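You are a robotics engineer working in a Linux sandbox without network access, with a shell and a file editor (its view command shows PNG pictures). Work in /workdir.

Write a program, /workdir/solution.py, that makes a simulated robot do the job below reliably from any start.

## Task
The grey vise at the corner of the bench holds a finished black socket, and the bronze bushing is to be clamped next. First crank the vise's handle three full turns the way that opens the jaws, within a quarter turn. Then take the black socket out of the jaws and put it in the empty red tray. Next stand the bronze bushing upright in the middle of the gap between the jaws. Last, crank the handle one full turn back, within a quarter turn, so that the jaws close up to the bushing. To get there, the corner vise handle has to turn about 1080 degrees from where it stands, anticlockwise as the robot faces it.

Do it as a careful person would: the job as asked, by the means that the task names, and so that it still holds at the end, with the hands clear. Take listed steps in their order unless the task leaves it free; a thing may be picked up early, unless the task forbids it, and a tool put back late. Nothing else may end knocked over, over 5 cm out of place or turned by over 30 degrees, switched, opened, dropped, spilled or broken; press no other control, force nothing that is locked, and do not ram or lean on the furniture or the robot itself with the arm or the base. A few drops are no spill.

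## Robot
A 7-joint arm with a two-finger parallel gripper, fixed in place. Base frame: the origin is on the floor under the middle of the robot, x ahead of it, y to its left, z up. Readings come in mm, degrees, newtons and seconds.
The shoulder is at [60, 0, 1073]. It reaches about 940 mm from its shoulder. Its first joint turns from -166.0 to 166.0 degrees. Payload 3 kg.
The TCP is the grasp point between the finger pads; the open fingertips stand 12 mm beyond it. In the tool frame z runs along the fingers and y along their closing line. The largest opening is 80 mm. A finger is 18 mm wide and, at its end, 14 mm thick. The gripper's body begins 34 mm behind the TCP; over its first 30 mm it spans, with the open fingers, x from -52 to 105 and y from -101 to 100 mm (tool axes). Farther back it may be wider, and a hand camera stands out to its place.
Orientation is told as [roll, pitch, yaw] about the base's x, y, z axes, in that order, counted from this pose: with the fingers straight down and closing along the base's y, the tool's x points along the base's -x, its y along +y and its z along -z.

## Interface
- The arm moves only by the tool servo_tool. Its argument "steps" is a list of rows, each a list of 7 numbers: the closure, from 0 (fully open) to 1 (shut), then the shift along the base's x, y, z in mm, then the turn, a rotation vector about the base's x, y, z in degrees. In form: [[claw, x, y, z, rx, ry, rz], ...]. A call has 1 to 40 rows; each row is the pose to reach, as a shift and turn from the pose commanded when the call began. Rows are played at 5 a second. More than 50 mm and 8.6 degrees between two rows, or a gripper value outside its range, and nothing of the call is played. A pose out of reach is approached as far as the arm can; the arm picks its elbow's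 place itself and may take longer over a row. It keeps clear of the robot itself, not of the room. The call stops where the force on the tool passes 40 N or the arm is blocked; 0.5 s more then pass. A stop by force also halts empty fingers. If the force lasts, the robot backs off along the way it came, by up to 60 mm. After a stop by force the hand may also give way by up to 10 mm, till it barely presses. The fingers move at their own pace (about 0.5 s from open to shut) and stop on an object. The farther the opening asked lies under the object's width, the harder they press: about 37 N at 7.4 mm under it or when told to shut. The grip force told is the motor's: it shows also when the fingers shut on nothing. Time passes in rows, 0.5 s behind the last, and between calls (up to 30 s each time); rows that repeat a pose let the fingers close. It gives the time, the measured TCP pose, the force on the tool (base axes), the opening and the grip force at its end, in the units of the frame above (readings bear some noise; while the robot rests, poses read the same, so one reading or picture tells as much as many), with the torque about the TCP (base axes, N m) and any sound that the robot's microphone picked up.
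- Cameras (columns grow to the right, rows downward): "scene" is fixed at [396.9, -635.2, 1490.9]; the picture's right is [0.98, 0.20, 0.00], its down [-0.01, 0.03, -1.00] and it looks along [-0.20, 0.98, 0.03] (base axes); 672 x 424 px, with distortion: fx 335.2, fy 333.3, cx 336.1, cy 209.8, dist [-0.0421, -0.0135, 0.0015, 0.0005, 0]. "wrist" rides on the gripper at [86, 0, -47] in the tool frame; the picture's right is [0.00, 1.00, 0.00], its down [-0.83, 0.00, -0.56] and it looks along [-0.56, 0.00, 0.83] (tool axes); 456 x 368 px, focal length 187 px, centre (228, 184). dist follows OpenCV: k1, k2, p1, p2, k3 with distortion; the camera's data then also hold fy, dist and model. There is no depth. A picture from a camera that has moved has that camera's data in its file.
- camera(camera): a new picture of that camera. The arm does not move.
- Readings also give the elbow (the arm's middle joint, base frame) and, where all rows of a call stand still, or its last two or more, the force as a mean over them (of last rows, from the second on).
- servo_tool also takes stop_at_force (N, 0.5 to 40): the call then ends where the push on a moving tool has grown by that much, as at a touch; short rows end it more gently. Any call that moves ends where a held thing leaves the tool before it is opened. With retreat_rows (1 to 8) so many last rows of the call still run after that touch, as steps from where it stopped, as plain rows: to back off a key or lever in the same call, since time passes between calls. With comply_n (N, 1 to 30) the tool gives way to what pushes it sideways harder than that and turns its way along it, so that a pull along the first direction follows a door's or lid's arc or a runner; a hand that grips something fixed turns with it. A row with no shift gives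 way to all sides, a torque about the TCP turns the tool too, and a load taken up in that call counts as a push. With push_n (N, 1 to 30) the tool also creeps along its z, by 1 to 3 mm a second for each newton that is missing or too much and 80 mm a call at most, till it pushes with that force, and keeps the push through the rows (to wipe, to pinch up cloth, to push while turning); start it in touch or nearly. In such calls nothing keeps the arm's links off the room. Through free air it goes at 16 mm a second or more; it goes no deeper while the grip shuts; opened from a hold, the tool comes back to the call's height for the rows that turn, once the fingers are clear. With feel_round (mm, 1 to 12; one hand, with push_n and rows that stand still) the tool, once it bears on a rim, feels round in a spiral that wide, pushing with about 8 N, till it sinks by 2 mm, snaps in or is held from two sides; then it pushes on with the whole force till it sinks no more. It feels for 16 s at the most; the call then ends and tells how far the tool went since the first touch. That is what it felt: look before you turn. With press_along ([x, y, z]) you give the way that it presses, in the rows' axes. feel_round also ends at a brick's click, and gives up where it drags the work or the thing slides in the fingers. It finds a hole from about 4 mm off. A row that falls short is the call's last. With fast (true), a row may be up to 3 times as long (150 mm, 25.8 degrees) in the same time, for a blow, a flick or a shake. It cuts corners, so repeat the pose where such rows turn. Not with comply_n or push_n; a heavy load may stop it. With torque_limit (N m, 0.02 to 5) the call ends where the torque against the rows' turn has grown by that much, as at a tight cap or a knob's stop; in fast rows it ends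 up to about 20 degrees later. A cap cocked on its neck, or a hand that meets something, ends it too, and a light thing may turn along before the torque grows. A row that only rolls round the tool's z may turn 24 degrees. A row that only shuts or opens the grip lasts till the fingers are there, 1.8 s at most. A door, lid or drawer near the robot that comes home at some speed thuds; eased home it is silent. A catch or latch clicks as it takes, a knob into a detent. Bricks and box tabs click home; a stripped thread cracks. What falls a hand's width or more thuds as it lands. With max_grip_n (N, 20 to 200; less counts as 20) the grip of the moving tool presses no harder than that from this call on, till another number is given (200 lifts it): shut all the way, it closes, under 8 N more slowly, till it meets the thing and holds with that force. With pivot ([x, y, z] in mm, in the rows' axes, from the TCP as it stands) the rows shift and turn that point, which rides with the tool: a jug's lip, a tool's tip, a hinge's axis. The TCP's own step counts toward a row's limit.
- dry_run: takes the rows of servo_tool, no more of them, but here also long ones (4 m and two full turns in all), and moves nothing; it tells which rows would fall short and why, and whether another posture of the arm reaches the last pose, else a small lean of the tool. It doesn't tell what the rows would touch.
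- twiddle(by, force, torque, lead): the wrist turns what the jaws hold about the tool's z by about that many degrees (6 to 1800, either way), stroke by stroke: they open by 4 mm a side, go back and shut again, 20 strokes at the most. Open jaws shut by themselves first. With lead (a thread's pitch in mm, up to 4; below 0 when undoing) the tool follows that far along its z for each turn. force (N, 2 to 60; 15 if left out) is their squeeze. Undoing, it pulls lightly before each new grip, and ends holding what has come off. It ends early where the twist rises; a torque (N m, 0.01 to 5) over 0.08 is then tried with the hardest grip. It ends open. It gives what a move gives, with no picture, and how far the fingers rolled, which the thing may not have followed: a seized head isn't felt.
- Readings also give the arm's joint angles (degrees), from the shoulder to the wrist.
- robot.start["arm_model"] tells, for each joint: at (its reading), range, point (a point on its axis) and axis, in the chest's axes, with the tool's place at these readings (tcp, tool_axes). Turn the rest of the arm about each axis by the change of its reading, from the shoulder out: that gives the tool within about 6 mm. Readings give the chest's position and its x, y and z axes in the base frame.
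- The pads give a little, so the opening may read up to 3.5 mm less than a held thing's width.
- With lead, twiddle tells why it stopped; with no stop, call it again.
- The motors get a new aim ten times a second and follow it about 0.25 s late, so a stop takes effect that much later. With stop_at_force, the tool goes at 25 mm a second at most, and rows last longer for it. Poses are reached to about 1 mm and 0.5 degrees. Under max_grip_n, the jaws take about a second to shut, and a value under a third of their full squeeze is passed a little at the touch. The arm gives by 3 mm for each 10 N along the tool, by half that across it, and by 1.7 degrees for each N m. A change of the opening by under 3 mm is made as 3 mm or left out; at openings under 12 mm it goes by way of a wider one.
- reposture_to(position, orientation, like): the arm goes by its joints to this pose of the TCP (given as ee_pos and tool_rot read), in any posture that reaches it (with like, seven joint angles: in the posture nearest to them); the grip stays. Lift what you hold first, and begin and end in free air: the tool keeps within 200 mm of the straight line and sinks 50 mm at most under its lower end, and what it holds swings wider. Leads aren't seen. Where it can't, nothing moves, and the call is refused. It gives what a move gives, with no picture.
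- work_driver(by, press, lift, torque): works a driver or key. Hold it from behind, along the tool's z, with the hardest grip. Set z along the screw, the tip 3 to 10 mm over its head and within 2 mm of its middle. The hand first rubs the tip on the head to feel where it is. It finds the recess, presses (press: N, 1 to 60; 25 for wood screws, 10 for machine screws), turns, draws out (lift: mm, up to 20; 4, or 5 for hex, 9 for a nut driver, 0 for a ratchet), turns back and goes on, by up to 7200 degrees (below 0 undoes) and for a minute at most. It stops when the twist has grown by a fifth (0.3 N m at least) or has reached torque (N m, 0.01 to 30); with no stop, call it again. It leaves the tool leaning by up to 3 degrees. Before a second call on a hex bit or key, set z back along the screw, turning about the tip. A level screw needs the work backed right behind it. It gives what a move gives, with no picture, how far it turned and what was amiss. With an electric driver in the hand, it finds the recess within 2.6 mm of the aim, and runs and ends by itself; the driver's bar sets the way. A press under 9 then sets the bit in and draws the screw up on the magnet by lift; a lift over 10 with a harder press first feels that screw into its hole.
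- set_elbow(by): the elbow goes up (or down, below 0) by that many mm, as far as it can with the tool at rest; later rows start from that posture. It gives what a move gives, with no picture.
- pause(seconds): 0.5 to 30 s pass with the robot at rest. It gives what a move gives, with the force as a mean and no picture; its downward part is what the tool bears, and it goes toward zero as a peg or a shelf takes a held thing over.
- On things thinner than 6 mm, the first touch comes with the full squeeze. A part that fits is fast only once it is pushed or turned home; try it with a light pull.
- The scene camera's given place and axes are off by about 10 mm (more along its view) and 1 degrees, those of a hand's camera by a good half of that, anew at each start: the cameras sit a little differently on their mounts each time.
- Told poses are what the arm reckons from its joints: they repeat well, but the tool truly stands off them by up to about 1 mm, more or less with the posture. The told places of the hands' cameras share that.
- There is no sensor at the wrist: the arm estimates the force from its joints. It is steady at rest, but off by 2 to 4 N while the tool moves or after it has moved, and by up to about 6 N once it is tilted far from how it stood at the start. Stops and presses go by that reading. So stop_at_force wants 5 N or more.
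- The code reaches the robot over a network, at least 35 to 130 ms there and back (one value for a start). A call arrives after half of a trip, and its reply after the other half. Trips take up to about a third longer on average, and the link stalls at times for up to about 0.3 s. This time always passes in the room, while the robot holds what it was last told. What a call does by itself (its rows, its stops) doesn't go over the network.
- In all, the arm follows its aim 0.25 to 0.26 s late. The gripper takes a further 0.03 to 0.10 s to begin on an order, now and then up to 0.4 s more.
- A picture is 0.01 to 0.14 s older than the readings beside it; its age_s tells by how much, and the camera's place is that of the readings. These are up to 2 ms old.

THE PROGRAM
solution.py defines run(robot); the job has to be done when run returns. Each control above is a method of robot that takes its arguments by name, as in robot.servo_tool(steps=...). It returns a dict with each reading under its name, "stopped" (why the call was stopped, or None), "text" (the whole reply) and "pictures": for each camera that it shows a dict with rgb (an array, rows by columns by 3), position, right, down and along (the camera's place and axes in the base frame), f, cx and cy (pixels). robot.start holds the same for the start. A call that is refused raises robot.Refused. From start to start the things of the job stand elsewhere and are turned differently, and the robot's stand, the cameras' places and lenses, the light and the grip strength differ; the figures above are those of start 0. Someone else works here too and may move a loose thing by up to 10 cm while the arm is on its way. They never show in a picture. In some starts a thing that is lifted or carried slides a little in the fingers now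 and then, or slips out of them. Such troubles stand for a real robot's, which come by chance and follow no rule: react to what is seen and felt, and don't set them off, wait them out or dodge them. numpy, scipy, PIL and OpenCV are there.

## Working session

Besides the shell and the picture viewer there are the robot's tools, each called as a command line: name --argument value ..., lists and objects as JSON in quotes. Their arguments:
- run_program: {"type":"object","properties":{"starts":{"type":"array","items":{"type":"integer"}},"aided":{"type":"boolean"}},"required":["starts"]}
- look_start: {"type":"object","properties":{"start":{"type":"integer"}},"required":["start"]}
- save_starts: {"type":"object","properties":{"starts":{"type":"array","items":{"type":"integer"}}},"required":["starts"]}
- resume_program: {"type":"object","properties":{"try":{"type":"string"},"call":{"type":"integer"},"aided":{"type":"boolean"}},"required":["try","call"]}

Start 0 reads:
t: 0.0
ee_pos: [-44.3, 483.1, 1240.3]
tool_rot: [0.0, 0.0, 0.0]
force: [0.0, 0.0, 0.0]
wrist_torque: [0.0, 0.0, 0.0]
grip_width: 80.1
grip_force: 0.1
joint angles: [49.4, -17.6, 44.8, 106.5, 12.3, 86.3, 92.0]
elbow: [-9.9, 8.0, 1392.1]
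chest position: [0.1, 0.0, 1072.9]
chest axes: [[1.0, -0.0002, 0.0], [0.0002, 1.0, 0.0], [0.0, 0.0, 1.0]]
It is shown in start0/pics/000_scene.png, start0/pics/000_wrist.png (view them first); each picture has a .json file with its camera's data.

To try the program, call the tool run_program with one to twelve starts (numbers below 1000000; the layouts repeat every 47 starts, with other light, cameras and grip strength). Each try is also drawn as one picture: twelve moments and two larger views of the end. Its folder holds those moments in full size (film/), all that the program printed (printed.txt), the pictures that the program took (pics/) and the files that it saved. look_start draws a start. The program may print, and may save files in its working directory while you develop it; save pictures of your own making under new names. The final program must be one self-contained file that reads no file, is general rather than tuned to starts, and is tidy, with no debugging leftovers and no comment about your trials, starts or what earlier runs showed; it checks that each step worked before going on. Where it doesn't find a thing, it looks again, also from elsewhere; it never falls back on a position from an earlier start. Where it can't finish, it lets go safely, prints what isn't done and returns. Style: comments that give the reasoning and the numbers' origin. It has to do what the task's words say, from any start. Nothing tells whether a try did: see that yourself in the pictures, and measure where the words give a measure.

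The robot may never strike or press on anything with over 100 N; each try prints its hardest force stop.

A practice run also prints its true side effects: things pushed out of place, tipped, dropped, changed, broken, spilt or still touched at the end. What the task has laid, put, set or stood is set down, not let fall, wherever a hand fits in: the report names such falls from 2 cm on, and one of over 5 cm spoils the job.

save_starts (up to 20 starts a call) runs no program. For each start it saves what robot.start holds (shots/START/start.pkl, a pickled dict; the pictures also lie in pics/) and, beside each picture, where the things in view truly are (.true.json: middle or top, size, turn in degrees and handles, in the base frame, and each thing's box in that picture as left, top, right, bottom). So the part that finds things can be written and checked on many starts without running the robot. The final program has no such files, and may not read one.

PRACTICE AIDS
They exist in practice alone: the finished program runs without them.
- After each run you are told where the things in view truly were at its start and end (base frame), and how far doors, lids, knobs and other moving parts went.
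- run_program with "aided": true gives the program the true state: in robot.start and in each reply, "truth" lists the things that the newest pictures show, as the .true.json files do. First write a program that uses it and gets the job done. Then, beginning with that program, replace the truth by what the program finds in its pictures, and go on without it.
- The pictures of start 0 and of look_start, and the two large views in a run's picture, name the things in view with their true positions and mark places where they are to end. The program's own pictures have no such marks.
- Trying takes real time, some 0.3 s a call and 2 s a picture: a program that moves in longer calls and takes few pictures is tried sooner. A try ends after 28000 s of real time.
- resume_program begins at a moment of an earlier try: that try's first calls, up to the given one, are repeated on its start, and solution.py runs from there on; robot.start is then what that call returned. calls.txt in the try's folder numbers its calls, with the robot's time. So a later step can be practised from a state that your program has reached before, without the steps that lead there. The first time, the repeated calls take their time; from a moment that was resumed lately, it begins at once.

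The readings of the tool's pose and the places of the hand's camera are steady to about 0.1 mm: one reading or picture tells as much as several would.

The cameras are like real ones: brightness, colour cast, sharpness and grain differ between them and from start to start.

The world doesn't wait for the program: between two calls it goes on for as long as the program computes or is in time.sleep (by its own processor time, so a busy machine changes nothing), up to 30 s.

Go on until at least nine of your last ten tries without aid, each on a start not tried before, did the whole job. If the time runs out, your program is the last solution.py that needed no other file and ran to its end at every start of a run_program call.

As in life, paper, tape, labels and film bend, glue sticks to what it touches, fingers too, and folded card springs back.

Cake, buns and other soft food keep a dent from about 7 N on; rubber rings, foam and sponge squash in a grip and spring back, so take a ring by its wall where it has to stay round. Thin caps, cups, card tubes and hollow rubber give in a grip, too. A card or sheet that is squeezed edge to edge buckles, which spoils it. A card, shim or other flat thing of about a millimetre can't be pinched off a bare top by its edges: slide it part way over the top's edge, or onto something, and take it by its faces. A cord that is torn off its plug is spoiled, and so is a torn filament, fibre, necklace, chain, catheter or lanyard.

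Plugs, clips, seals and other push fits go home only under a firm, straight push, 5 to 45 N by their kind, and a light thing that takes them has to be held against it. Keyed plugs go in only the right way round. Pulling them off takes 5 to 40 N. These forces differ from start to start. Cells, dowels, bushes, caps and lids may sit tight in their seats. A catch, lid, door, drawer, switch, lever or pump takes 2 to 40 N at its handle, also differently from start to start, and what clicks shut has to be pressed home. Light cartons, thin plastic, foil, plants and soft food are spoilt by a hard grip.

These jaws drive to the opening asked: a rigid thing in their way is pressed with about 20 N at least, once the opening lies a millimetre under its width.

```bash
cd /workdir; ls -laR . | head -50; cat start0/pics/*.json; nproc; python3 -c "import cv2, scipy, numpy; print(cv2.__version__, scipy.__version__, numpy.__version__)"
```

```text
.:
total 16
drwxr-xr-x  4 agent agent 4096 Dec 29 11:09 .
drwxr-xr-x 22 root  root  4096 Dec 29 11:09 ..
drwxr-xr-x  2 agent agent 4096 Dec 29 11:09 pics
drwxr-xr-x  3 agent agent 4096 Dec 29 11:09 start0

./pics:
total 8
drwxr-xr-x 2 agent agent 4096 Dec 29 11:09 .
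drwxr-xr-x 4 agent agent 4096 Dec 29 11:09 ..

./start0:
total 12
drwxr-xr-x 3 agent agent 4096 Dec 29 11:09 .
drwxr-xr-x 4 agent agent 4096 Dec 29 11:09 ..
drwxr-xr-x 2 agent agent 4096 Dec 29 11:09 pics

./start0/pics:
total 720
drwxr-xr-x 2 agent agent   4096 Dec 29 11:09 .
drwxr-xr-x 3 agent agent   4096 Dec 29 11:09 ..
-rw-r--r-- 1 agent agent    273 Jan  1  1970 000_scene.json
-rw-r--r-- 1 agent agent 485127 Jan  1  1970 000_scene.png
-rw-r--r-- 1 agent agent    195 Jan  1  1970 000_wrist.json
-rw-r--r-- 1 agent agent 232428 Jan  1  1970 000_wrist.png
{"position": [396.9, -635.2, 1490.9], "right": [0.9795, 0.2015, 0.0], "down": [-0.006, 0.0291, -0.9996], "along": [-0.2014, 0.9791, 0.0297], "f": 335.2, "cx": 336.1, "cy": 209.8, "fy": 333.3, "dist": [-0.0421, -0.0135, 0.0015, 0.0005, 0], "model": "radial", "age_s": 0.106}{"position": [-130.1, 482.6, 1287.7], "right": [0.0006, 1.0, -0.0011], "down": [0.8264, 0.0001, 0.5632], "along": [0.5632, -0.0012, -0.8264], "f": 186.8, "cx": 228.0, "cy": 184.0, "age_s": 0.028}2
4.12.0 1.16.1 2.3.5
```

View /workdir/start0/pics/000_scene.png

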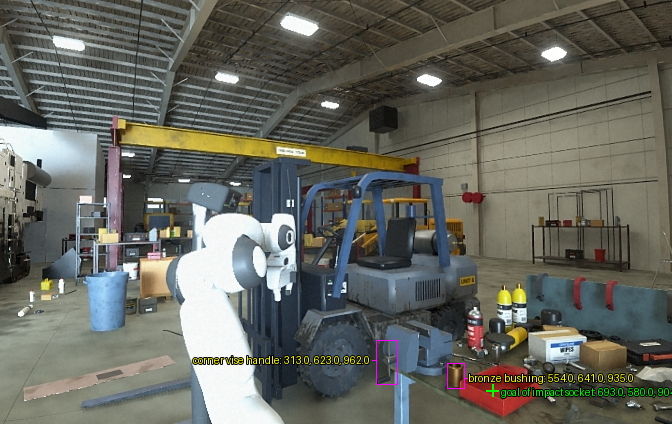

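View /workdir/start0/pics/000_wrist.png

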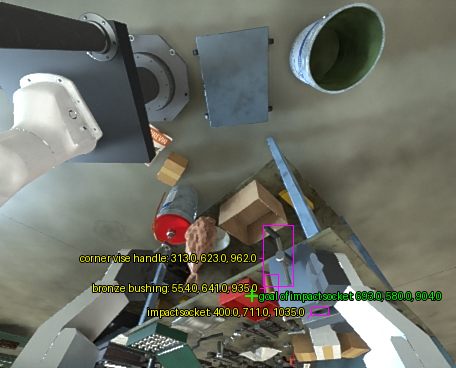

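save_starts --starts '[0,1,2,3,4,5,6,7,8,9,10,11,12,13,14,15,16,17,18,19]'

```text
shots/0: start.pkl, pics/000_scene.true.json, pics/000_wrist.true.json
shots/1: start.pkl, pics/000_scene.true.json, pics/000_wrist.true.json
shots/2: start.pkl, pics/000_scene.true.json, pics/000_wrist.true.json
shots/3: start.pkl, pics/000_scene.true.json, pics/000_wrist.true.json
shots/4: start.pkl, pics/000_scene.true.json, pics/000_wrist.true.json
shots/5: start.pkl, pics/000_scene.true.json, pics/000_wrist.true.json
shots/6: start.pkl, pics/000_scene.true.json, pics/000_wrist.true.json
shots/7: start.pkl, pics/000_scene.true.json, pics/000_wrist.true.json
shots/8: start.pkl, pics/000_scene.true.json, pics/000_wrist.true.json
shots/9: start.pkl, pics/000_scene.true.json, pics/000_wrist.true.json
shots/10: start.pkl, pics/000_scene.true.json, pics/000_wrist.true.json
shots/11: start.pkl, pics/000_scene.true.json, pics/000_wrist.true.json
shots/12: start.pkl, pics/000_scene.true.json, pics/000_wrist.true.json
shots/13: start.pkl, pics/000_scene.true.json, pics/000_wrist.true.json
shots/14: start.pkl, pics/000_scene.true.json, pics/000_wrist.true.json
shots/15: start.pkl, pics/000_scene.true.json, pics/000_wrist.true.json
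shots/16: start.pkl, pics/000_scene.true.json, pics/000_wrist.true.json
shots/17: start.pkl, pics/000_scene.true.json, pics/000_wrist.true.json
shots/18: start.pkl, pics/000_scene.true.json, pics/000_wrist.true.json
shots/19: start.pkl, pics/000_scene.true.json, pics/000_wrist.true.json
```

look_start --start 1

```text
t: 0.0
ee_pos: [457.6, -243.4, 1275.5]
tool_rot: [0.0, 0.0, 0.0]
force: [0.0, 0.0, 0.0]
wrist_torque: [0.0, 0.0, 0.0]
grip_width: 79.9
grip_force: 0.0
joint angles: [-27.0, -15.6, -3.7, 105.6, -1.0, 90.1, -30.6]
elbow: [52.0, -1.9, 1399.1]
chest position: [0.2, 0.0, 1073.0]
chest axes: [[1.0, 0.0004, 0.0], [-0.0004, 1.0, 0.0], [0.0, 0.0, 1.0]]
pictures: runs/002_start1/pics/000_scene.png, runs/002_start1/pics/000_wrist.png
```

```bash
cd /workdir; ls shots/0 shots/0/pics; cat shots/0/pics/*.true.json; python3 -c "
import pickle
d=pickle.load(open('shots/0/start.pkl','rb'))
for k,v in d.items():
    if k=='pictures':
        for c,p in v.items(): print(c,{a:(b if a!='rgb' else b.shape) for a,b in p.items()})
    else: print(k,':',v)
"
```

```text
shots/0:
pics
start.pkl

shots/0/pics:
000_scene.json
000_scene.png
000_scene.true.json
000_wrist.json
000_wrist.png
000_wrist.true.json
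{"time_s": 0.0, "things": [{"name": "corner vise handle", "centre": [313.0, 623.0, 962.0], "handles": [[291.0, 602.0, 910.0]], "moves": "turns", "axis": [-0.71, -0.71, 0.0], "pivot": [321.0, 632.0, 978.0], "now": 2790.0, "shut_open": [0.0, 5760.0], "box": [376, 340, 397, 384]}, {"name": "impact socket", "centre": [400.0, 711.0, 1035.0], "size": [44.0, 44.0, 75.0], "yaw": 45.0, "tilt": 0, "foot_top_z": [998.0, 1073.0]}, {"name": "scrap tray", "top": [693.0, 580.0, 904.0], "size": [140.0, 200.0], "yaw": 135.0}, {"name": "bronze bushing", "centre": [554.0, 641.0, 935.0], "size": [56.0, 56.0, 70.0], "yaw": 0.0, "tilt": 0, "foot_top_z": [900.0, 970.0], "box": [447, 363, 464, 388]}]}{"time_s": 0.0, "things": [{"name": "corner vise handle", "centre": [313.0, 623.0, 962.0], "handles": [[291.0, 602.0, 910.0]], "moves": "turns", "axis": [-0.71, -0.71, 0.0], "pivot": [321.0, 632.0, 978.0], "now": 2790.0, "shut_open": [0.0, 5760.0], "box": [263, 225, 293, 286]}, {"name": "impact socket", "centre": [400.0, 711.0, 1035.0], "size": [44.0, 44.0, 75.0], "yaw": 45.0, "tilt": 0, "foot_top_z": [998.0, 1073.0], "box": [311, 307, 328, 315]}, {"name": "scrap tray", "top": [693.0, 580.0, 904.0], "size": [140.0, 200.0], "yaw": 135.0}, {"name": "bronze bushing", "centre": [554.0, 641.0, 935.0], "size": [56.0, 56.0, 70.0], "yaw": 0.0, "tilt": 0, "foot_top_z": [900.0, 970.0], "box": [264, 274, 278, 300]}]}stopped : None
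text : t: 0.0
ee_pos: [-44.3, 483.1, 1240.3]
tool_rot: [0.0, 0.0, 0.0]
force: [0.0, 0.0, 0.0]
wrist_torque: [0.0, 0.0, 0.0]
grip_width: 80.1
grip_force: 0.1
joint angles: [49.4, -17.6, 44.8, 106.5, 12.3, 86.3, 92.0]
elbow: [-9.9, 8.0, 1392.1]
chest position: [0.1, 0.0, 1072.9]
chest axes: [[1.0, -0.0002, 0.0], [0.0002, 1.0, 0.0], [0.0, 0.0, 1.0]]
t : 0.0
ee_pos : [-44.3, 483.1, 1240.3]
tool_rot : [0.0, 0.0, 0.0]
force : [0.0, 0.0, 0.0]
wrist_torque : [0.0, 0.0, 0.0]
grip_width : 80.1
grip_force : 0.1
joint angles : [49.4, -17.6, 44.8, 106.5, 12.3, 86.3, 92.0]
elbow : [-9.9, 8.0, 1392.1]
chest position : [0.1, 0.0, 1072.9]
chest axes : [[1.0, -0.0002, 0.0], [0.0002, 1.0, 0.0], [0.0, 0.0, 1.0]]
scene {'position': array([ 396.9, -635.2, 1490.9]), 'right': array([0.9795, 0.2015, 0.    ]), 'down': array([-0.006 ,  0.0291, -0.9996]), 'along': array([-0.2014,  0.9791,  0.0297]), 'f': 335.2, 'cx': 336.1, 'cy': 209.8, 'fy': 333.3, 'dist': array([-0.0421, -0.0135,  0.0015,  0.0005,  0.    ]), 'model': 'radial', 'age_s': 0.106, 'rgb': (424, 672, 3)}
wrist {'position': array([-130.1,  482.6, 1287.7]), 'right': array([ 6.0e-04,  1.0e+00, -1.1e-03]), 'down': array([8.264e-01, 1.000e-04, 5.632e-01]), 'along': array([ 0.5632, -0.0012, -0.8264]), 'f': 186.8, 'cx': 228.0, 'cy': 184.0, 'age_s': 0.028, 'rgb': (368, 456, 3)}
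arm_model : {'at': [49.39, -17.63, 44.83, 106.53, 12.32, 86.25, 92.02], 'range': [[-164.0, 164.0], [-99.0, 99.0], [-164.0, 164.0], [6.0, 174.0], [-164.0, 164.0], [-33.0, 179.0], [-209.0, 119.0]], 'point': [[60.0, 0.0, 0.0], [60.0, 0.0, 0.0], [-2.3, -72.7, 301.2], [-10.2, 7.5, 318.9], [-41.6, 395.1, 374.3], [-41.6, 395.1, 374.3], [-44.6, 483.1, 267.3]], 'axis': [[0.0, 0.0, 1.0], [-0.7592, 0.6509, 0.0], [-0.1972, -0.23, 0.953], [-0.9757, -0.0485, -0.2136], [-0.0353, 0.9973, -0.0652], [-0.9994, -0.0354, -0.0007], [0.0007, 0.0002, -1.0]], 'slides': [False, False, False, False, False, False, False], 'tcp': [-44.5, 483.1, 167.3], 'tool_axes': [[-1.0, -0.0002, -0.0007], [-0.0002, 1.0, 0.0002], [0.0007, 0.0002, -1.0]]}
```

View /workdir/runs/002_start1/pics/000_scene.png

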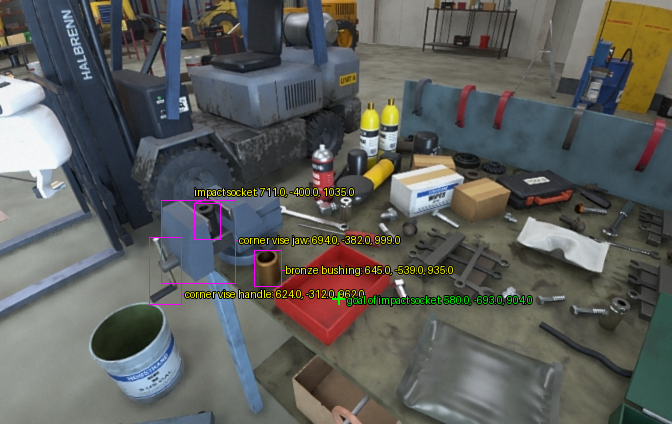

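View /workdir/runs/002_start1/pics/000_wrist.png

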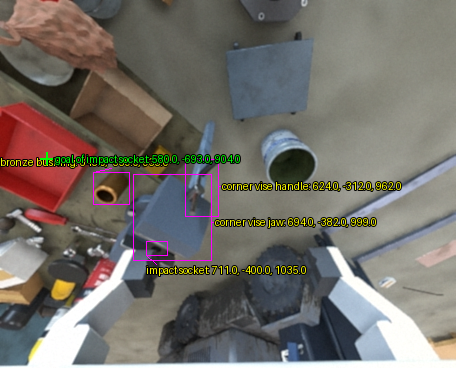

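save_starts --starts '[20,21,22,23,24,25,26,27,28,29,30,31,32,33,34,35,36,37,38,39]'

```text
shots/20: start.pkl, pics/000_scene.true.json, pics/000_wrist.true.json
shots/21: start.pkl, pics/000_scene.true.json, pics/000_wrist.true.json
shots/22: start.pkl, pics/000_scene.true.json, pics/000_wrist.true.json
shots/23: start.pkl, pics/000_scene.true.json, pics/000_wrist.true.json
shots/24: start.pkl, pics/000_scene.true.json, pics/000_wrist.true.json
shots/25: start.pkl, pics/000_scene.true.json, pics/000_wrist.true.json
shots/26: start.pkl, pics/000_scene.true.json, pics/000_wrist.true.json
shots/27: start.pkl, pics/000_scene.true.json, pics/000_wrist.true.json
shots/28: start.pkl, pics/000_scene.true.json, pics/000_wrist.true.json
shots/29: start.pkl, pics/000_scene.true.json, pics/000_wrist.true.json
shots/30: start.pkl, pics/000_scene.true.json, pics/000_wrist.true.json
shots/31: start.pkl, pics/000_scene.true.json, pics/000_wrist.true.json
shots/32: start.pkl, pics/000_scene.true.json, pics/000_wrist.true.json
shots/33: start.pkl, pics/000_scene.true.json, pics/000_wrist.true.json
shots/34: start.pkl, pics/000_scene.true.json, pics/000_wrist.true.json
shots/35: start.pkl, pics/000_scene.true.json, pics/000_wrist.true.json
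shots/36: start.pkl, pics/000_scene.true.json, pics/000_wrist.true.json
shots/37: start.pkl, pics/000_scene.true.json, pics/000_wrist.true.json
shots/38: start.pkl, pics/000_scene.true.json, pics/000_wrist.true.json
shots/39: start.pkl, pics/000_scene.true.json, pics/000_wrist.true.json
```

save_starts --starts '[40,41,42,43,44,45,46,47,48,49]'

```text
shots/40: start.pkl, pics/000_scene.true.json, pics/000_wrist.true.json
shots/41: start.pkl, pics/000_scene.true.json, pics/000_wrist.true.json
shots/42: start.pkl, pics/000_scene.true.json, pics/000_wrist.true.json
shots/43: start.pkl, pics/000_scene.true.json, pics/000_wrist.true.json
shots/44: start.pkl, pics/000_scene.true.json, pics/000_wrist.true.json
shots/45: start.pkl, pics/000_scene.true.json, pics/000_wrist.true.json
shots/46: start.pkl, pics/000_scene.true.json, pics/000_wrist.true.json
shots/47: start.pkl, pics/000_scene.true.json, pics/000_wrist.true.json
shots/48: start.pkl, pics/000_scene.true.json, pics/000_wrist.true.json
shots/49: start.pkl, pics/000_scene.true.json, pics/000_wrist.true.json
```

```bash
cd /workdir; cat > tab.py <<'E'
import pickle,json,numpy as np,glob,os
for s in range(50):
    if not os.path.exists(f'shots/{s}/start.pkl'): continue
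    d=pickle.load(open(f'shots/{s}/start.pkl','rb'))
    T={}
    for c in ('scene','wrist'):
        for t in json.load(open(f'shots/{s}/pics/000_{c}.true.json'))['things']:
            T.setdefault(t['name'],t)
    print(s,'ee',d['ee_pos'],d['tool_rot'],'chest',d['chest position'],'cam',d['pictures']['scene']['position'],d['pictures']['scene']['rgb'].shape,d['pictures']['wrist']['rgb'].shape,d['pictures']['wrist']['f'])
    for n,t in T.items():
        print('    ',{k:v for k,v in t.items() if k not in('box','moves','tilt')})
E
python3 tab.py | head -150
```

```text
0 ee [-44.3, 483.1, 1240.3] [0.0, 0.0, 0.0] chest [0.1, 0.0, 1072.9] cam [ 396.9 -635.2 1490.9] (424, 672, 3) (368, 456, 3) 186.8
     {'name': 'corner vise handle', 'centre': [313.0, 623.0, 962.0], 'handles': [[291.0, 602.0, 910.0]], 'axis': [-0.71, -0.71, 0.0], 'pivot': [321.0, 632.0, 978.0], 'now': 2790.0, 'shut_open': [0.0, 5760.0]}
     {'name': 'impact socket', 'centre': [400.0, 711.0, 1035.0], 'size': [44.0, 44.0, 75.0], 'yaw': 45.0, 'foot_top_z': [998.0, 1073.0]}
     {'name': 'scrap tray', 'top': [693.0, 580.0, 904.0], 'size': [140.0, 200.0], 'yaw': 135.0}
     {'name': 'bronze bushing', 'centre': [554.0, 641.0, 935.0], 'size': [56.0, 56.0, 70.0], 'yaw': 0.0, 'foot_top_z': [900.0, 970.0]}
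1 ee [457.6, -243.4, 1275.5] [0.0, 0.0, 0.0] chest [0.2, 0.0, 1073.0] cam [  62.7 -650.9 1482.4] (424, 672, 3) (368, 456, 3) 186.8
     {'name': 'corner vise handle', 'centre': [624.0, -312.0, 962.0], 'handles': [[602.0, -291.0, 910.0]], 'axis': [-0.71, 0.71, 0.0], 'pivot': [632.0, -320.0, 978.0], 'now': 2790.0, 'shut_open': [0.0, 5760.0]}
     {'name': 'impact socket', 'centre': [711.0, -400.0, 1035.0], 'size': [44.0, 44.0, 75.0], 'yaw': -45.0, 'foot_top_z': [998.0, 1073.0]}
     {'name': 'scrap tray', 'top': [580.0, -693.0, 904.0], 'size': [140.0, 200.0], 'yaw': 45.0}
     {'name': 'bronze bushing', 'centre': [645.0, -539.0, 935.0], 'size': [56.0, 56.0, 70.0], 'yaw': -44.0, 'foot_top_z': [900.0, 970.0]}
     {'name': 'corner vise jaws', 'top': [713.0, -401.0, 1000.0], 'size': [40.0, 120.0], 'yaw': -45.0}
     {'name': 'corner vise jaw', 'centre': [694.0, -382.0, 999.0], 'axis': [-0.71, 0.71, 0.0], 'now': 46.5, 'shut_open': [0.0, 96.0]}
2 ee [368.0, -204.9, 1228.5] [0.1, 0.1, 0.0] chest [0.2, 0.0, 1073.0] cam [ 404.  -494.1 1637.2] (424, 672, 3) (368, 456, 3) 186.8
     {'name': 'corner vise handle', 'centre': [712.0, 170.0, 962.0], 'handles': [[681.0, 170.0, 910.0]], 'axis': [-1.0, 0.0, 0.0], 'pivot': [723.0, 170.0, 978.0], 'now': 2790.0, 'shut_open': [0.0, 5760.0]}
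     {'name': 'impact socket', 'centre': [835.0, 170.0, 1035.0], 'size': [44.0, 44.0, 75.0], 'yaw': 0.0, 'foot_top_z': [998.0, 1073.0]}
     {'name': 'scrap tray', 'top': [891.0, -174.0, 904.0], 'size': [140.0, 200.0], 'yaw': 11.0}
     {'name': 'bronze bushing', 'centre': [880.0, 0.0, 935.0], 'size': [56.0, 56.0, 70.0], 'yaw': 0.0, 'foot_top_z': [900.0, 970.0]}
3 ee [352.9, 186.9, 1253.9] [0.0, 0.0, 0.0] chest [0.1, -0.2, 1073.0] cam [ 401.   643.5 1636.9] (424, 672, 3) (368, 456, 3) 186.8
     {'name': 'corner vise handle', 'centre': [312.0, 623.0, 962.0], 'handles': [[291.0, 602.0, 910.0]], 'axis': [-0.71, -0.71, 0.0], 'pivot': [321.0, 632.0, 978.0], 'now': 2790.0, 'shut_open': [0.0, 5760.0]}
     {'name': 'impact socket', 'centre': [400.0, 711.0, 1035.0], 'size': [44.0, 44.0, 75.0], 'yaw': 45.0, 'foot_top_z': [998.0, 1073.0]}
     {'name': 'scrap tray', 'top': [693.0, 580.0, 904.0], 'size': [140.0, 200.0], 'yaw': 135.0}
     {'name': 'bronze bushing', 'centre': [544.0, 639.0, 935.0], 'size': [56.0, 56.0, 70.0], 'yaw': 75.0, 'foot_top_z': [900.0, 970.0]}
     {'name': 'corner vise jaws', 'top': [402.0, 713.0, 1000.0], 'size': [40.0, 120.0], 'yaw': 45.0}
4 ee [269.3, 319.8, 1281.1] [0.0, -0.1, 0.0] chest [0.0, 0.1, 1072.9] cam [ 398.8  497.3 1635.7] (424, 672, 3) (368, 456, 3) 186.8
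     {'name': 'corner vise handle', 'centre': [312.0, 623.0, 962.0], 'handles': [[291.0, 602.0, 910.0]], 'axis': [-0.71, -0.71, 0.0], 'pivot': [321.0, 632.0, 978.0], 'now': 2790.0, 'shut_open': [0.0, 5760.0]}
     {'name': 'impact socket', 'centre': [400.0, 711.0, 1035.0], 'size': [44.0, 44.0, 75.0], 'yaw': 45.0, 'foot_top_z': [998.0, 1073.0]}
     {'name': 'scrap tray', 'top': [700.0, 506.0, 904.0], 'size': [140.0, 200.0], 'yaw': -125.0}
     {'name': 'bronze bushing', 'centre': [541.0, 641.0, 935.0], 'size': [56.0, 56.0, 70.0], 'yaw': -49.0, 'foot_top_z': [900.0, 970.0]}
5 ee [46.5, 416.6, 1232.2] [0.0, 0.0, 0.0] chest [-0.0, 0.0, 1073.1] cam [ 397.6  645.3 1636.4] (424, 672, 3) (368, 456, 3) 186.8
     {'name': 'corner vise handle', 'centre': [313.0, 623.0, 962.0], 'handles': [[291.0, 602.0, 910.0]], 'axis': [-0.71, -0.71, 0.0], 'pivot': [321.0, 632.0, 978.0], 'now': 2790.0, 'shut_open': [0.0, 5760.0]}
     {'name': 'impact socket', 'centre': [404.0, 709.0, 1035.0], 'size': [44.0, 44.0, 75.0], 'yaw': -159.0, 'foot_top_z': [998.0, 1073.0]}
     {'name': 'scrap tray', 'top': [693.0, 580.0, 904.0], 'size': [140.0, 200.0], 'yaw': 135.0}
     {'name': 'bronze bushing', 'centre': [552.0, 622.0, 935.0], 'size': [56.0, 56.0, 70.0], 'yaw': 45.0, 'foot_top_z': [900.0, 970.0]}
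     {'name': 'corner vise jaws', 'top': [402.0, 713.0, 1000.0], 'size': [40.0, 120.0], 'yaw': 45.0}
6 ee [402.9, 232.7, 1180.3] [0.1, 0.0, 0.1] chest [0.0, -0.0, 1073.0] cam [  59.8 -639.  1487.1] (424, 672, 3) (368, 456, 3) 186.8
     {'name': 'corner vise handle', 'centre': [313.0, 623.0, 962.0], 'handles': [[291.0, 602.0, 910.0]], 'axis': [-0.71, -0.71, 0.0], 'pivot': [321.0, 632.0, 978.0], 'now': 2790.0, 'shut_open': [0.0, 5760.0]}
     {'name': 'scrap tray', 'top': [658.0, 570.0, 904.0], 'size': [140.0, 200.0], 'yaw': 135.0}
     {'name': 'bronze bushing', 'centre': [546.0, 648.0, 935.0], 'size': [56.0, 56.0, 70.0], 'yaw': -21.0, 'foot_top_z': [900.0, 970.0]}
7 ee [445.6, -30.9, 1279.2] [0.0, 0.0, 0.0] chest [-0.0, -0.1, 1073.0] cam [ 408.4 -638.8 1645. ] (424, 672, 3) (368, 456, 3) 186.8
     {'name': 'corner vise handle', 'centre': [712.0, 220.0, 962.0], 'handles': [[681.0, 220.0, 910.0]], 'axis': [-1.0, 0.0, 0.0], 'pivot': [723.0, 220.0, 978.0], 'now': 2790.0, 'shut_open': [0.0, 5760.0]}
     {'name': 'impact socket', 'centre': [835.0, 220.0, 1035.0], 'size': [44.0, 44.0, 75.0], 'yaw': 0.0, 'foot_top_z': [998.0, 1073.0]}
     {'name': 'scrap tray', 'top': [926.0, -71.0, 904.0], 'size': [140.0, 200.0], 'yaw': 91.0}
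     {'name': 'bronze bushing', 'centre': [891.0, 57.0, 935.0], 'size': [56.0, 56.0, 70.0], 'yaw': -87.0, 'foot_top_z': [900.0, 970.0]}
8 ee [356.8, 355.9, 1225.1] [0.1, 0.0, -0.1] chest [0.0, -0.0, 1073.0] cam [  62.6 -642.2 1647.7] (424, 672, 3) (368, 456, 3) 186.8
     {'name': 'corner vise handle', 'centre': [348.0, 659.0, 962.0], 'handles': [[326.0, 637.0, 910.0]], 'axis': [-0.71, -0.71, 0.0], 'pivot': [356.0, 667.0, 978.0], 'now': 2790.0, 'shut_open': [0.0, 5760.0]}
     {'name': 'impact socket', 'centre': [435.0, 746.0, 1035.0], 'size': [44.0, 44.0, 75.0], 'yaw': 45.0, 'foot_top_z': [998.0, 1073.0]}
     {'name': 'scrap tray', 'top': [741.0, 530.0, 904.0], 'size': [140.0, 200.0], 'yaw': 36.0}
     {'name': 'bronze bushing', 'centre': [587.0, 676.0, 935.0], 'size': [56.0, 56.0, 70.0], 'yaw': 51.0, 'foot_top_z': [900.0, 970.0]}
     {'name': 'corner vise jaw', 'centre': [418.0, 729.0, 999.0], 'axis': [-0.71, -0.71, 0.0], 'now': 46.5, 'shut_open': [0.0, 96.0]}
9 ee [461.9, -124.9, 1268.0] [0.0, 0.0, 0.0] chest [-0.0, 0.1, 1072.8] cam [ 229.5 -646.3 1639.3] (424, 672, 3) (368, 456, 3) 186.8
     {'name': 'corner vise handle', 'centre': [624.0, -312.0, 962.0], 'handles': [[602.0, -291.0, 910.0]], 'axis': [-0.71, 0.71, 0.0], 'pivot': [632.0, -320.0, 978.0], 'now': 2790.0, 'shut_open': [0.0, 5760.0]}
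     {'name': 'impact socket', 'centre': [711.0, -400.0, 1035.0], 'size': [44.0, 44.0, 75.0], 'yaw': -45.0, 'foot_top_z': [998.0, 1073.0]}
     {'name': 'scrap tray', 'top': [580.0, -693.0, 904.0], 'size': [140.0, 200.0], 'yaw': 45.0}
     {'name': 'bronze bushing', 'centre': [635.0, -568.0, 935.0], 'size': [56.0, 56.0, 70.0], 'yaw': 133.0, 'foot_top_z': [900.0, 970.0]}
     {'name': 'corner vise jaws', 'top': [713.0, -401.0, 1000.0], 'size': [40.0, 120.0], 'yaw': -45.0}
     {'name': 'corner vise jaw', 'centre': [694.0, -382.0, 999.0], 'axis': [-0.71, 0.71, 0.0], 'now': 46.5, 'shut_open': [0.0, 96.0]}
10 ee [464.7, 70.8, 1284.7] [0.0, 0.0, 0.0] chest [0.0, -0.1, 1072.8] cam [ 222.  -487.9 1641.7] (424, 672, 3) (368, 456, 3) 186.8
     {'name': 'corner vise handle', 'centre': [662.0, 220.0, 962.0], 'handles': [[631.0, 220.0, 910.0]], 'axis': [-1.0, 0.0, 0.0], 'pivot': [673.0, 220.0, 978.0], 'now': 2790.0, 'shut_open': [0.0, 5760.0]}
     {'name': 'impact socket', 'centre': [785.0, 220.0, 1035.0], 'size': [44.0, 44.0, 75.0], 'yaw': 0.0, 'foot_top_z': [998.0, 1073.0]}
     {'name': 'scrap tray', 'top': [900.0, -80.0, 904.0], 'size': [140.0, 200.0], 'yaw': 90.0}
     {'name': 'bronze bushing', 'centre': [833.0, 76.0, 935.0], 'size': [56.0, 56.0, 70.0], 'yaw': -102.0, 'foot_top_z': [900.0, 970.0]}
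     {'name': 'corner vise jaw', 'centre': [761.0, 220.0, 999.0], 'axis': [-1.0, 0.0, 0.0], 'now': 46.5, 'shut_open': [0.0, 96.0]}
11 ee [512.7, 172.7, 1266.3] [0.0, 0.0, 0.0] chest [0.3, 0.0, 1072.9] cam [ 400.7  642.8 1637.3] (424, 672, 3) (368, 456, 3) 186.8
     {'name': 'corner vise handle', 'centre': [313.0, 623.0, 962.0], 'handles': [[291.0, 602.0, 910.0]], 'axis': [-0.71, -0.71, 0.0], 'pivot': [321.0, 632.0, 978.0], 'now': 2790.0, 'shut_open': [0.0, 5760.0]}
     {'name': 'impact socket', 'centre': [409.0, 704.0, 1035.0], 'size': [44.0, 44.0, 75.0], 'yaw': -131.0, 'foot_top_z': [998.0, 1073.0]}
     {'name': 'scrap tray', 'top': [693.0, 580.0, 904.0], 'size': [140.0, 200.0], 'yaw': 135.0}
     {'name': 'bronze bushing', 'centre': [552.0, 622.0, 935.0], 'size': [56.0, 56.0, 70.0], 'yaw': 45.0, 'foot_top_z': [900.0, 970.0]}
     {'name': 'corner vise jaws', 'top': [402.0, 713.0, 1000.0], 'size': [40.0, 120.0], 'yaw': 45.0}
12 ee [358.8, 148.5, 1248.6] [0.0, 0.1, 0.0] chest [-0.0, 0.0, 1073.0] cam [ 405.2 -487.9 1643.1] (424, 672, 3) (368, 456, 3) 186.8
     {'name': 'corner vise handle', 'centre': [662.0, 220.0, 962.0], 'handles': [[631.0, 220.0, 910.0]], 'axis': [-1.0, 0.0, 0.0], 'pivot': [673.0, 220.0, 978.0], 'now': 2790.0, 'shut_open': [0.0, 5760.0]}
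     {'name': 'impact socket', 'centre': [785.0, 220.0, 1035.0], 'size': [44.0, 44.0, 75.0], 'yaw': 0.0, 'foot_top_z': [998.0, 1073.0]}
     {'name': 'scrap tray', 'top': [900.0, -80.0, 904.0], 'size': [140.0, 200.0], 'yaw': 90.0}
     {'name': 'bronze bushing', 'centre': [832.0, 75.0, 935.0], 'size': [56.0, 56.0, 70.0], 'yaw': -105.0, 'foot_top_z': [900.0, 970.0]}
13 ee [332.2, -212.6, 1269.3] [0.0, 0.0, 0.0] chest [0.1, -0.2, 1073.2] cam [ 224.7 -640.3 1479.9] (424, 672, 3) (368, 456, 3) 186.8
     {'name': 'corner vise handle', 'centre': [624.0, -312.0, 962.0], 'handles': [[602.0, -291.0, 910.0]], 'axis': [-0.71, 0.71, 0.0], 'pivot': [632.0, -320.0, 978.0], 'now': 2790.0, 'shut_open': [0.0, 5760.0]}
     {'name': 'impact socket', 'centre': [719.0, -392.0, 1035.0], 'size': [44.0, 44.0, 75.0], 'yaw': 133.0, 'foot_top_z': [998.0, 1073.0]}
     {'name': 'scrap tray', 'top': [580.0, -693.0, 904.0], 'size': [140.0, 200.0], 'yaw': 45.0}
     {'name': 'bronze bushing', 'centre': [622.0, -551.0, 935.0], 'size': [56.0, 56.0, 70.0], 'yaw': -45.0, 'foot_top_z': [900.0, 970.0]}
     {'name': 'corner vise jaws', 'top': [713.0, -401.0, 1000.0], 'size': [40.0, 120.0], 'yaw': -45.0}
14 ee [389.9, -288.4, 1287.9] [0.0, 0.0, 0.0] chest [-0.0, 0.2, 1072.9] cam [  58.2 -647.1 1638.2] (424, 672, 3) (368, 456, 3) 186.8
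     {'name': 'corner vise handle', 'centre': [623.0, -312.0, 962.0], 'handles': [[602.0, -291.0, 910.0]], 'axis': [-0.71, 0.71, 0.0], 'pivot': [632.0, -321.0, 978.0], 'now': 2790.0, 'shut_open': [0.0, 5760.0]}
     {'name': 'impact socket', 'centre': [711.0, -400.0, 1035.0], 'size': [44.0, 44.0, 75.0], 'yaw': -45.0, 'foot_top_z': [998.0, 1073.0]}
     {'name': 'scrap tray', 'top': [580.0, -693.0, 904.0], 'size': [140.0, 200.0], 'yaw': 45.0}
     {'name': 'bronze bushing', 'centre': [649.0, -544.0, 935.0], 'size': [56.0, 56.0, 70.0], 'yaw': -118.0, 'foot_top_z': [900.0, 970.0]}
     {'name': 'corner vise jaw', 'centre': [694.0, -382.0, 999.0], 'axis': [-0.71, 0.71, 0.0], 'now': 46.5, 'shut_open': [0.0, 96.0]}
15 ee [305.5, 272.4, 1189.0] [-0.1, 0.0, 0.0] chest [0.1, -0.1, 1073.0] cam [ 406.6 -639.4 1642. ] (424, 672, 3) (368, 456, 3) 186.8
     {'name': 'corner vise handle', 'centre': [662.0, 220.0, 962.0], 'handles': [[631.0, 220.0, 910.0]], 'axis': [-1.0, 0.0, 0.0], 'pivot': [673.0, 220.0, 978.0], 'now': 2790.0, 'shut_open': [0.0, 5760.0]}
     {'name': 'impact socket', 'centre': [785.0, 220.0, 1035.0], 'size': [44.0, 44.0, 75.0], 'yaw': 0.0, 'foot_top_z': [998.0, 1073.0]}
     {'name': 'scrap tray', 'top': [900.0, -80.0, 904.0], 'size': [140.0, 200.0], 'yaw': 90.0}
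     {'name': 'bronze bushing', 'centre': [839.0, 64.0, 935.0], 'size': [56.0, 56.0, 70.0], 'yaw': -88.0, 'foot_top_z': [900.0, 970.0]}
     {'name': 'corner vise jaws', 'top': [788.0, 220.0, 1000.0], 'size': [40.0, 120.0], 'yaw': 0.0}
16 ee [542.9, 116.8, 1262.6] [0.0, -0.1, 0.0] chest [0.1, -0.1, 1072.9] cam [ 218.  -488.6 1640.8] (424, 672, 3) (368, 456, 3) 186.8
     {'name': 'corner vise handle', 'centre': [348.0, 659.0, 962.0], 'handles': [[326.0, 637.0, 910.0]], 'axis': [-0.71, -0.71, 0.0], 'pivot': [356.0, 667.0, 978.0], 'now': 2790.0, 'shut_open': [0.0, 5760.0]}
     {'name': 'impact socket', 'centre': [435.0, 746.0, 1035.0], 'size': [44.0, 44.0, 75.0], 'yaw': 45.0, 'foot_top_z': [998.0, 1073.0]}
     {'name': 'scrap tray', 'top': [728.0, 615.0, 904.0], 'size': [140.0, 200.0], 'yaw': 135.0}
     {'name': 'bronze bushing', 'centre': [564.0, 667.0, 935.0], 'size': [56.0, 56.0, 70.0], 'yaw': -25.0, 'foot_top_z': [900.0, 970.0]}
17 ee [329.9, -228.4, 1286.5] [0.0, 0.0, 0.1] chest [0.0, -0.1, 1072.9] cam [  63.3 -501.  1643.4] (424, 672, 3) (368, 456, 3) 186.8
     {'name': 'corner vise handle', 'centre': [624.0, -312.0, 962.0], 'handles': [[602.0, -291.0, 910.0]], 'axis': [-0.71, 0.71, 0.0], 'pivot': [632.0, -320.0, 978.0], 'now': 2790.0, 'shut_open': [0.0, 5760.0]}
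     {'name': 'impact socket', 'centre': [711.0, -400.0, 1035.0], 'size': [44.0, 44.0, 75.0], 'yaw': -45.0, 'foot_top_z': [998.0, 1073.0]}
     {'name': 'scrap tray', 'top': [580.0, -693.0, 904.0], 'size': [140.0, 200.0], 'yaw': 45.0}
     {'name': 'bronze bushing', 'centre': [637.0, -560.0, 935.0], 'size': [56.0, 56.0, 70.0], 'yaw': -142.0, 'foot_top_z': [900.0, 970.0]}
18 ee [372.0, -246.9, 1270.7] [-0.1, 0.0, -0.1] chest [-0.0, -0.0, 1073.0] cam [ 401.2 -494.4 1636.5] (424, 672, 3) (368, 456, 3) 186.8
     {'name': 'corner vise handle', 'centre': [662.0, 220.0, 962.0], 'handles': [[631.0, 220.0, 910.0]], 'axis': [-1.0, 0.0, 0.0], 'pivot': [673.0, 220.0, 978.0], 'now': 2790.0, 'shut_open': [0.0, 5760.0]}
     {'name': 'impact socket', 'centre': [785.0, 220.0, 1035.0], 'size': [44.0, 44.0, 75.0], 'yaw': 0.0, 'foot_top_z': [998.0, 1073.0]}
     {'name': 'scrap tray', 'top': [900.0, -80.0, 904.0], 'size': [140.0, 200.0], 'yaw': 90.0}
     {'name': 'bronze bushing', 'centre': [840.0, 73.0, 935.0], 'size': [56.0, 56.0, 70.0], 'yaw': 46.0, 'foot_top_z': [900.0, 970.0]}
19 ee [305.8, 427.9, 1203.5] [0.0, 0.0, 0.0] chest [-0.1, -0.0, 1073.0] cam [ 403.8 -487.5 1643. ] (424, 672, 3) (368, 456, 3) 186.8
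     {'name': 'corner vise handle', 'centre': [662.0, 220.0, 962.0], 'handles': [[631.0, 220.0, 910.0]], 'axis': [-1.0, 0.0, 0.0], 'pivot': [673.0, 220.0, 978.0], 'now': 2790.0, 'shut_open': [0.0, 5760.0]}
     {'name': 'impact socket', 'centre': [785.0, 220.0, 1035.0], 'size': [44.0, 44.0, 75.0], 'yaw': 0.0, 'foot_top_z': [998.0, 1073.0]}
     {'name': 'scrap tray', 'top': [900.0, -80.0, 904.0], 'size': [140.0, 200.0], 'yaw': 90.0}
     {'name': 'bronze bushing', 'centre': [847.0, 69.0, 935.0], 'size': [56.0, 56.0, 70.0], 'yaw': 49.0, 'foot_top_z': [900.0, 970.0]}
20 ee [224.6, 443.6, 1192.3] [0.0, 0.0, 0.0] chest [-0.2, -0.1, 1072.9] cam [ 407.  -489.9 1641.7] (424, 672, 3) (368, 456, 3) 186.8
     {'name': 'corner vise handle', 'centre': [313.0, 623.0, 962.0], 'handles': [[291.0, 602.0, 910.0]], 'axis': [-0.71, -0.71, 0.0], 'pivot': [321.0, 632.0, 978.0], 'now': 2790.0, 'shut_open': [0.0, 5760.0]}
     {'name': 'impact socket', 'centre': [400.0, 711.0, 1035.0], 'size': [44.0, 44.0, 75.0], 'yaw': 45.0, 'foot_top_z': [998.0, 1073.0]}
     {'name': 'scrap tray', 'top': [694.0, 494.0, 904.0], 'size': [140.0, 200.0], 'yaw': 53.0}
     {'name': 'bronze bushing', 'centre': [540.0, 631.0, 935.0], 'size': [56.0, 56.0, 70.0], 'yaw': -51.0, 'foot_top_z': [900.0, 970.0]}
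     {'name': 'corner vise jaw', 'centre': [383.0, 693.0, 999.0], 'axis': [-0.71, -0.71, 0.0], 'now': 46.5, 'shut_open': [0.0, 96.0]}
21 ee [503.4, -73.7, 1282.0] [0.0, -0.1, 0.0] chest [0.2, -0.1, 1073.1] cam [ 231.3 -640.3 1488.2] (424, 672, 3) (368, 456, 3) 186.8
     {'name': 'corner vise handle', 'centre': [662.0, 220.0, 962.0], 'handles': [[631.0, 220.0, 910.0]], 'axis': [-1.0, 0.0, 0.0], 'pivot': [673.0, 220.0, 978.0], 'now': 2790.0, 'shut_open': [0.0, 5760.0]}
     {'name': 'impact socket', 'centre': [785.0, 220.0, 1035.0], 'size': [44.0, 44.0, 75.0], 'yaw': 0.0, 'foot_top_z': [998.0, 1073.0]}
     {'name': 'scrap tray', 'top': [900.0, -80.0, 904.0], 'size': [140.0, 200.0], 'yaw': 90.0}
     {'name': 'bronze bushing', 'centre': [843.0, 68.0, 935.0], 'size': [56.0, 56.0, 70.0], 'yaw': -14.0, 'foot_top_z': [900.0, 970.0]}
22 ee [164.4, -425.9, 1261.8] [0.0, 0.0, 0.1] chest [-0.0, 0.0, 1073.0] cam [ 225.8 -627.7 1466.4] (424, 672, 3) (368, 456, 3) 186.8
     {'name': 'corner vise handle', 'centre': [624.0, -312.0, 962.0], 'handles': [[602.0, -291.0, 910.0]], 'axis': [-0.71, 0.71, 0.0], 'pivot': [632.0, -320.0, 978.0], 'now': 2790.0, 'shut_open': [0.0, 5760.0]}
     {'name': 'impact socket', 'centre': [711.0, -400.0, 1035.0], 'size': [44.0, 44.0, 75.0], 'yaw': -45.0, 'foot_top_z': [998.0, 1073.0]}
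     {'name': 'scrap tray', 'top': [580.0, -693.0, 904.0], 'size': [140.0, 200.0], 'yaw': 45.0}
     {'name': 'bronze bushing', 'centre': [625.0, -536.0, 935.0], 'size': [56.0, 56.0, 70.0], 'yaw': -57.0, 'foot_top_z': [900.0, 970.0]}
     {'name': 'corner vise jaws', 'top': [713.0, -401.0, 1000.0], 'size': [40.0, 120.0], 'yaw': -45.0}
23 ee [340.0, 254.4, 1284.6] [0.0, 0.0, 0.0] chest [-0.1, 0.1, 1073.0] cam [ 399.3  643.1 1637.1] (424, 672, 3) (368, 456, 3) 186.8
     {'name': 'corner vise handle', 'centre': [313.0, 623.0, 962.0], 'handles': [[291.0, 602.0, 910.0]], 'axis': [-0.71, -0.71, 0.0], 'pivot': [321.0, 632.0, 978.0], 'now': 2790.0, 'shut_open': [0.0, 5760.0]}
     {'name': 'impact socket', 'centre': [400.0, 711.0, 1035.0], 'size': [44.0, 44.0, 75.0], 'yaw': 45.0, 'foot_top_z': [998.0, 1073.0]}
     {'name': 'scrap tray', 'top': [693.0, 580.0, 904.0], 'size': [140.0, 200.0], 'yaw': 135.0}
     {'name': 'bronze bushing', 'centre': [547.0, 646.0, 935.0], 'size': [56.0, 56.0, 70.0], 'yaw': -97.0, 'foot_top_z': [900.0, 970.0]}
     {'name': 'corner vise jaws', 'top': [402.0, 713.0, 1000.0], 'size': [40.0, 120.0], 'yaw': 45.0}
24 ee [77.7, 468.0, 1220.2] [-0.1, 0.0, 0.0] chest [0.1, -0.1, 1072.9] cam [ 398.2  648.  1635.6] (424, 672, 3) (368, 456, 3) 186.8
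     {'name': 'corner vise handle', 'centre': [313.0, 623.0, 962.0], 'handles': [[291.0, 602.0, 910.0]], 'axis': [-0.71, -0.71, 0.0], 'pivot': [321.0, 632.0, 978.0], 'now': 2790.0, 'shut_open': [0.0, 5760.0]}
     {'name': 'impact socket', 'centre': [400.0, 711.0, 1035.0], 'size': [44.0, 44.0, 75.0], 'yaw': 45.0, 'foot_top_z': [998.0, 1073.0]}
     {'name': 'scrap tray', 'top': [693.0, 580.0, 904.0], 'size': [140.0, 200.0], 'yaw': 135.0}
     {'name': 'bronze bushing', 'centre': [528.0, 635.0, 935.0], 'size': [56.0, 56.0, 70.0], 'yaw': 113.0, 'foot_top_z': [900.0, 970.0]}
     {'name': 'corner vise jaws', 'top': [402.0, 713.0, 1000.0], 'size': [40.0, 120.0], 'yaw': 45.0}
     {'name': 'corner vise jaw', 'centre': [383.0, 693.0, 999.0], 'axis': [-0.71, -0.71, 0.0], 'now': 46.5, 'shut_open': [0.0, 96.0]}
25 ee [-63.8, 440.8, 1224.7] [0.0, 0.1, 0.0] chest [-0.1, -0.1, 1073.2] cam [ 396.   644.9 1636.9] (424, 672, 3) (368, 456, 3) 186.8
     {'name': 'corner vise handle', 'centre': [313.0, 623.0, 962.0], 'handles': [[291.0, 602.0, 910.0]], 'axis': [-0.71, -0.71, 0.0], 'pivot': [321.0, 632.0, 978.0], 'now': 2790.0, 'shut_open': [0.0, 5760.0]}
     {'name': 'impact socket', 'centre': [400.0, 711.0, 1035.0], 'size': [44.0, 44.0, 75.0], 'yaw': 45.0, 'foot_top_z': [998.0, 1073.0]}
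     {'name': 'scrap tray', 'top': [693.0, 580.0, 904.0], 'size': [140.0, 200.0], 'yaw': 135.0}
     {'name': 'bronze bushing', 'centre': [530.0, 637.0, 935.0], 'size': [56.0, 56.0, 70.0], 'yaw': 109.0, 'foot_top_z': [900.0, 970.0]}
     {'name': 'corner vise jaws', 'top': [402.0, 713.0, 1000.0], 'size': [40.0, 120.0], 'yaw': 45.0}
26 ee [89.0, 500.9, 1245.6] [0.0, 0.0, 0.0] chest [-0.0, 0.3, 1073.0] cam [ 397.8  644.5 1636.6] (424, 672, 3) (368, 456, 3) 186.8
     {'name': 'corner vise handle', 'centre': [313.0, 623.0, 962.0], 'handles': [[291.0, 602.0, 910.0]], 'axis': [-0.71, -0.71, 0.0], 'pivot': [321.0, 632.0, 978.0], 'now': 2790.0, 'shut_open': [0.0, 5760.0]}
     {'name': 'impact socket', 'centre': [400.0, 711.0, 1035.0], 'size': [44.0, 44.0, 75.0], 'yaw': 45.0, 'foot_top_z': [998.0, 1073.0]}Traceback (most recent call last):
  File "/workdir/tab.py", line 11, in <module>
    print('    ',{k:v for k,v in t.items() if k not in('box','moves','tilt')})
    ~~~~~^^^^^^^^^^^^^^^^^^^^^^^^^^^^^^^^^^^^^^^^^^^^^^^^^^^^^^^^^^^^^^^^^^^^^
BrokenPipeError: [Errno 32] Broken pipe
```

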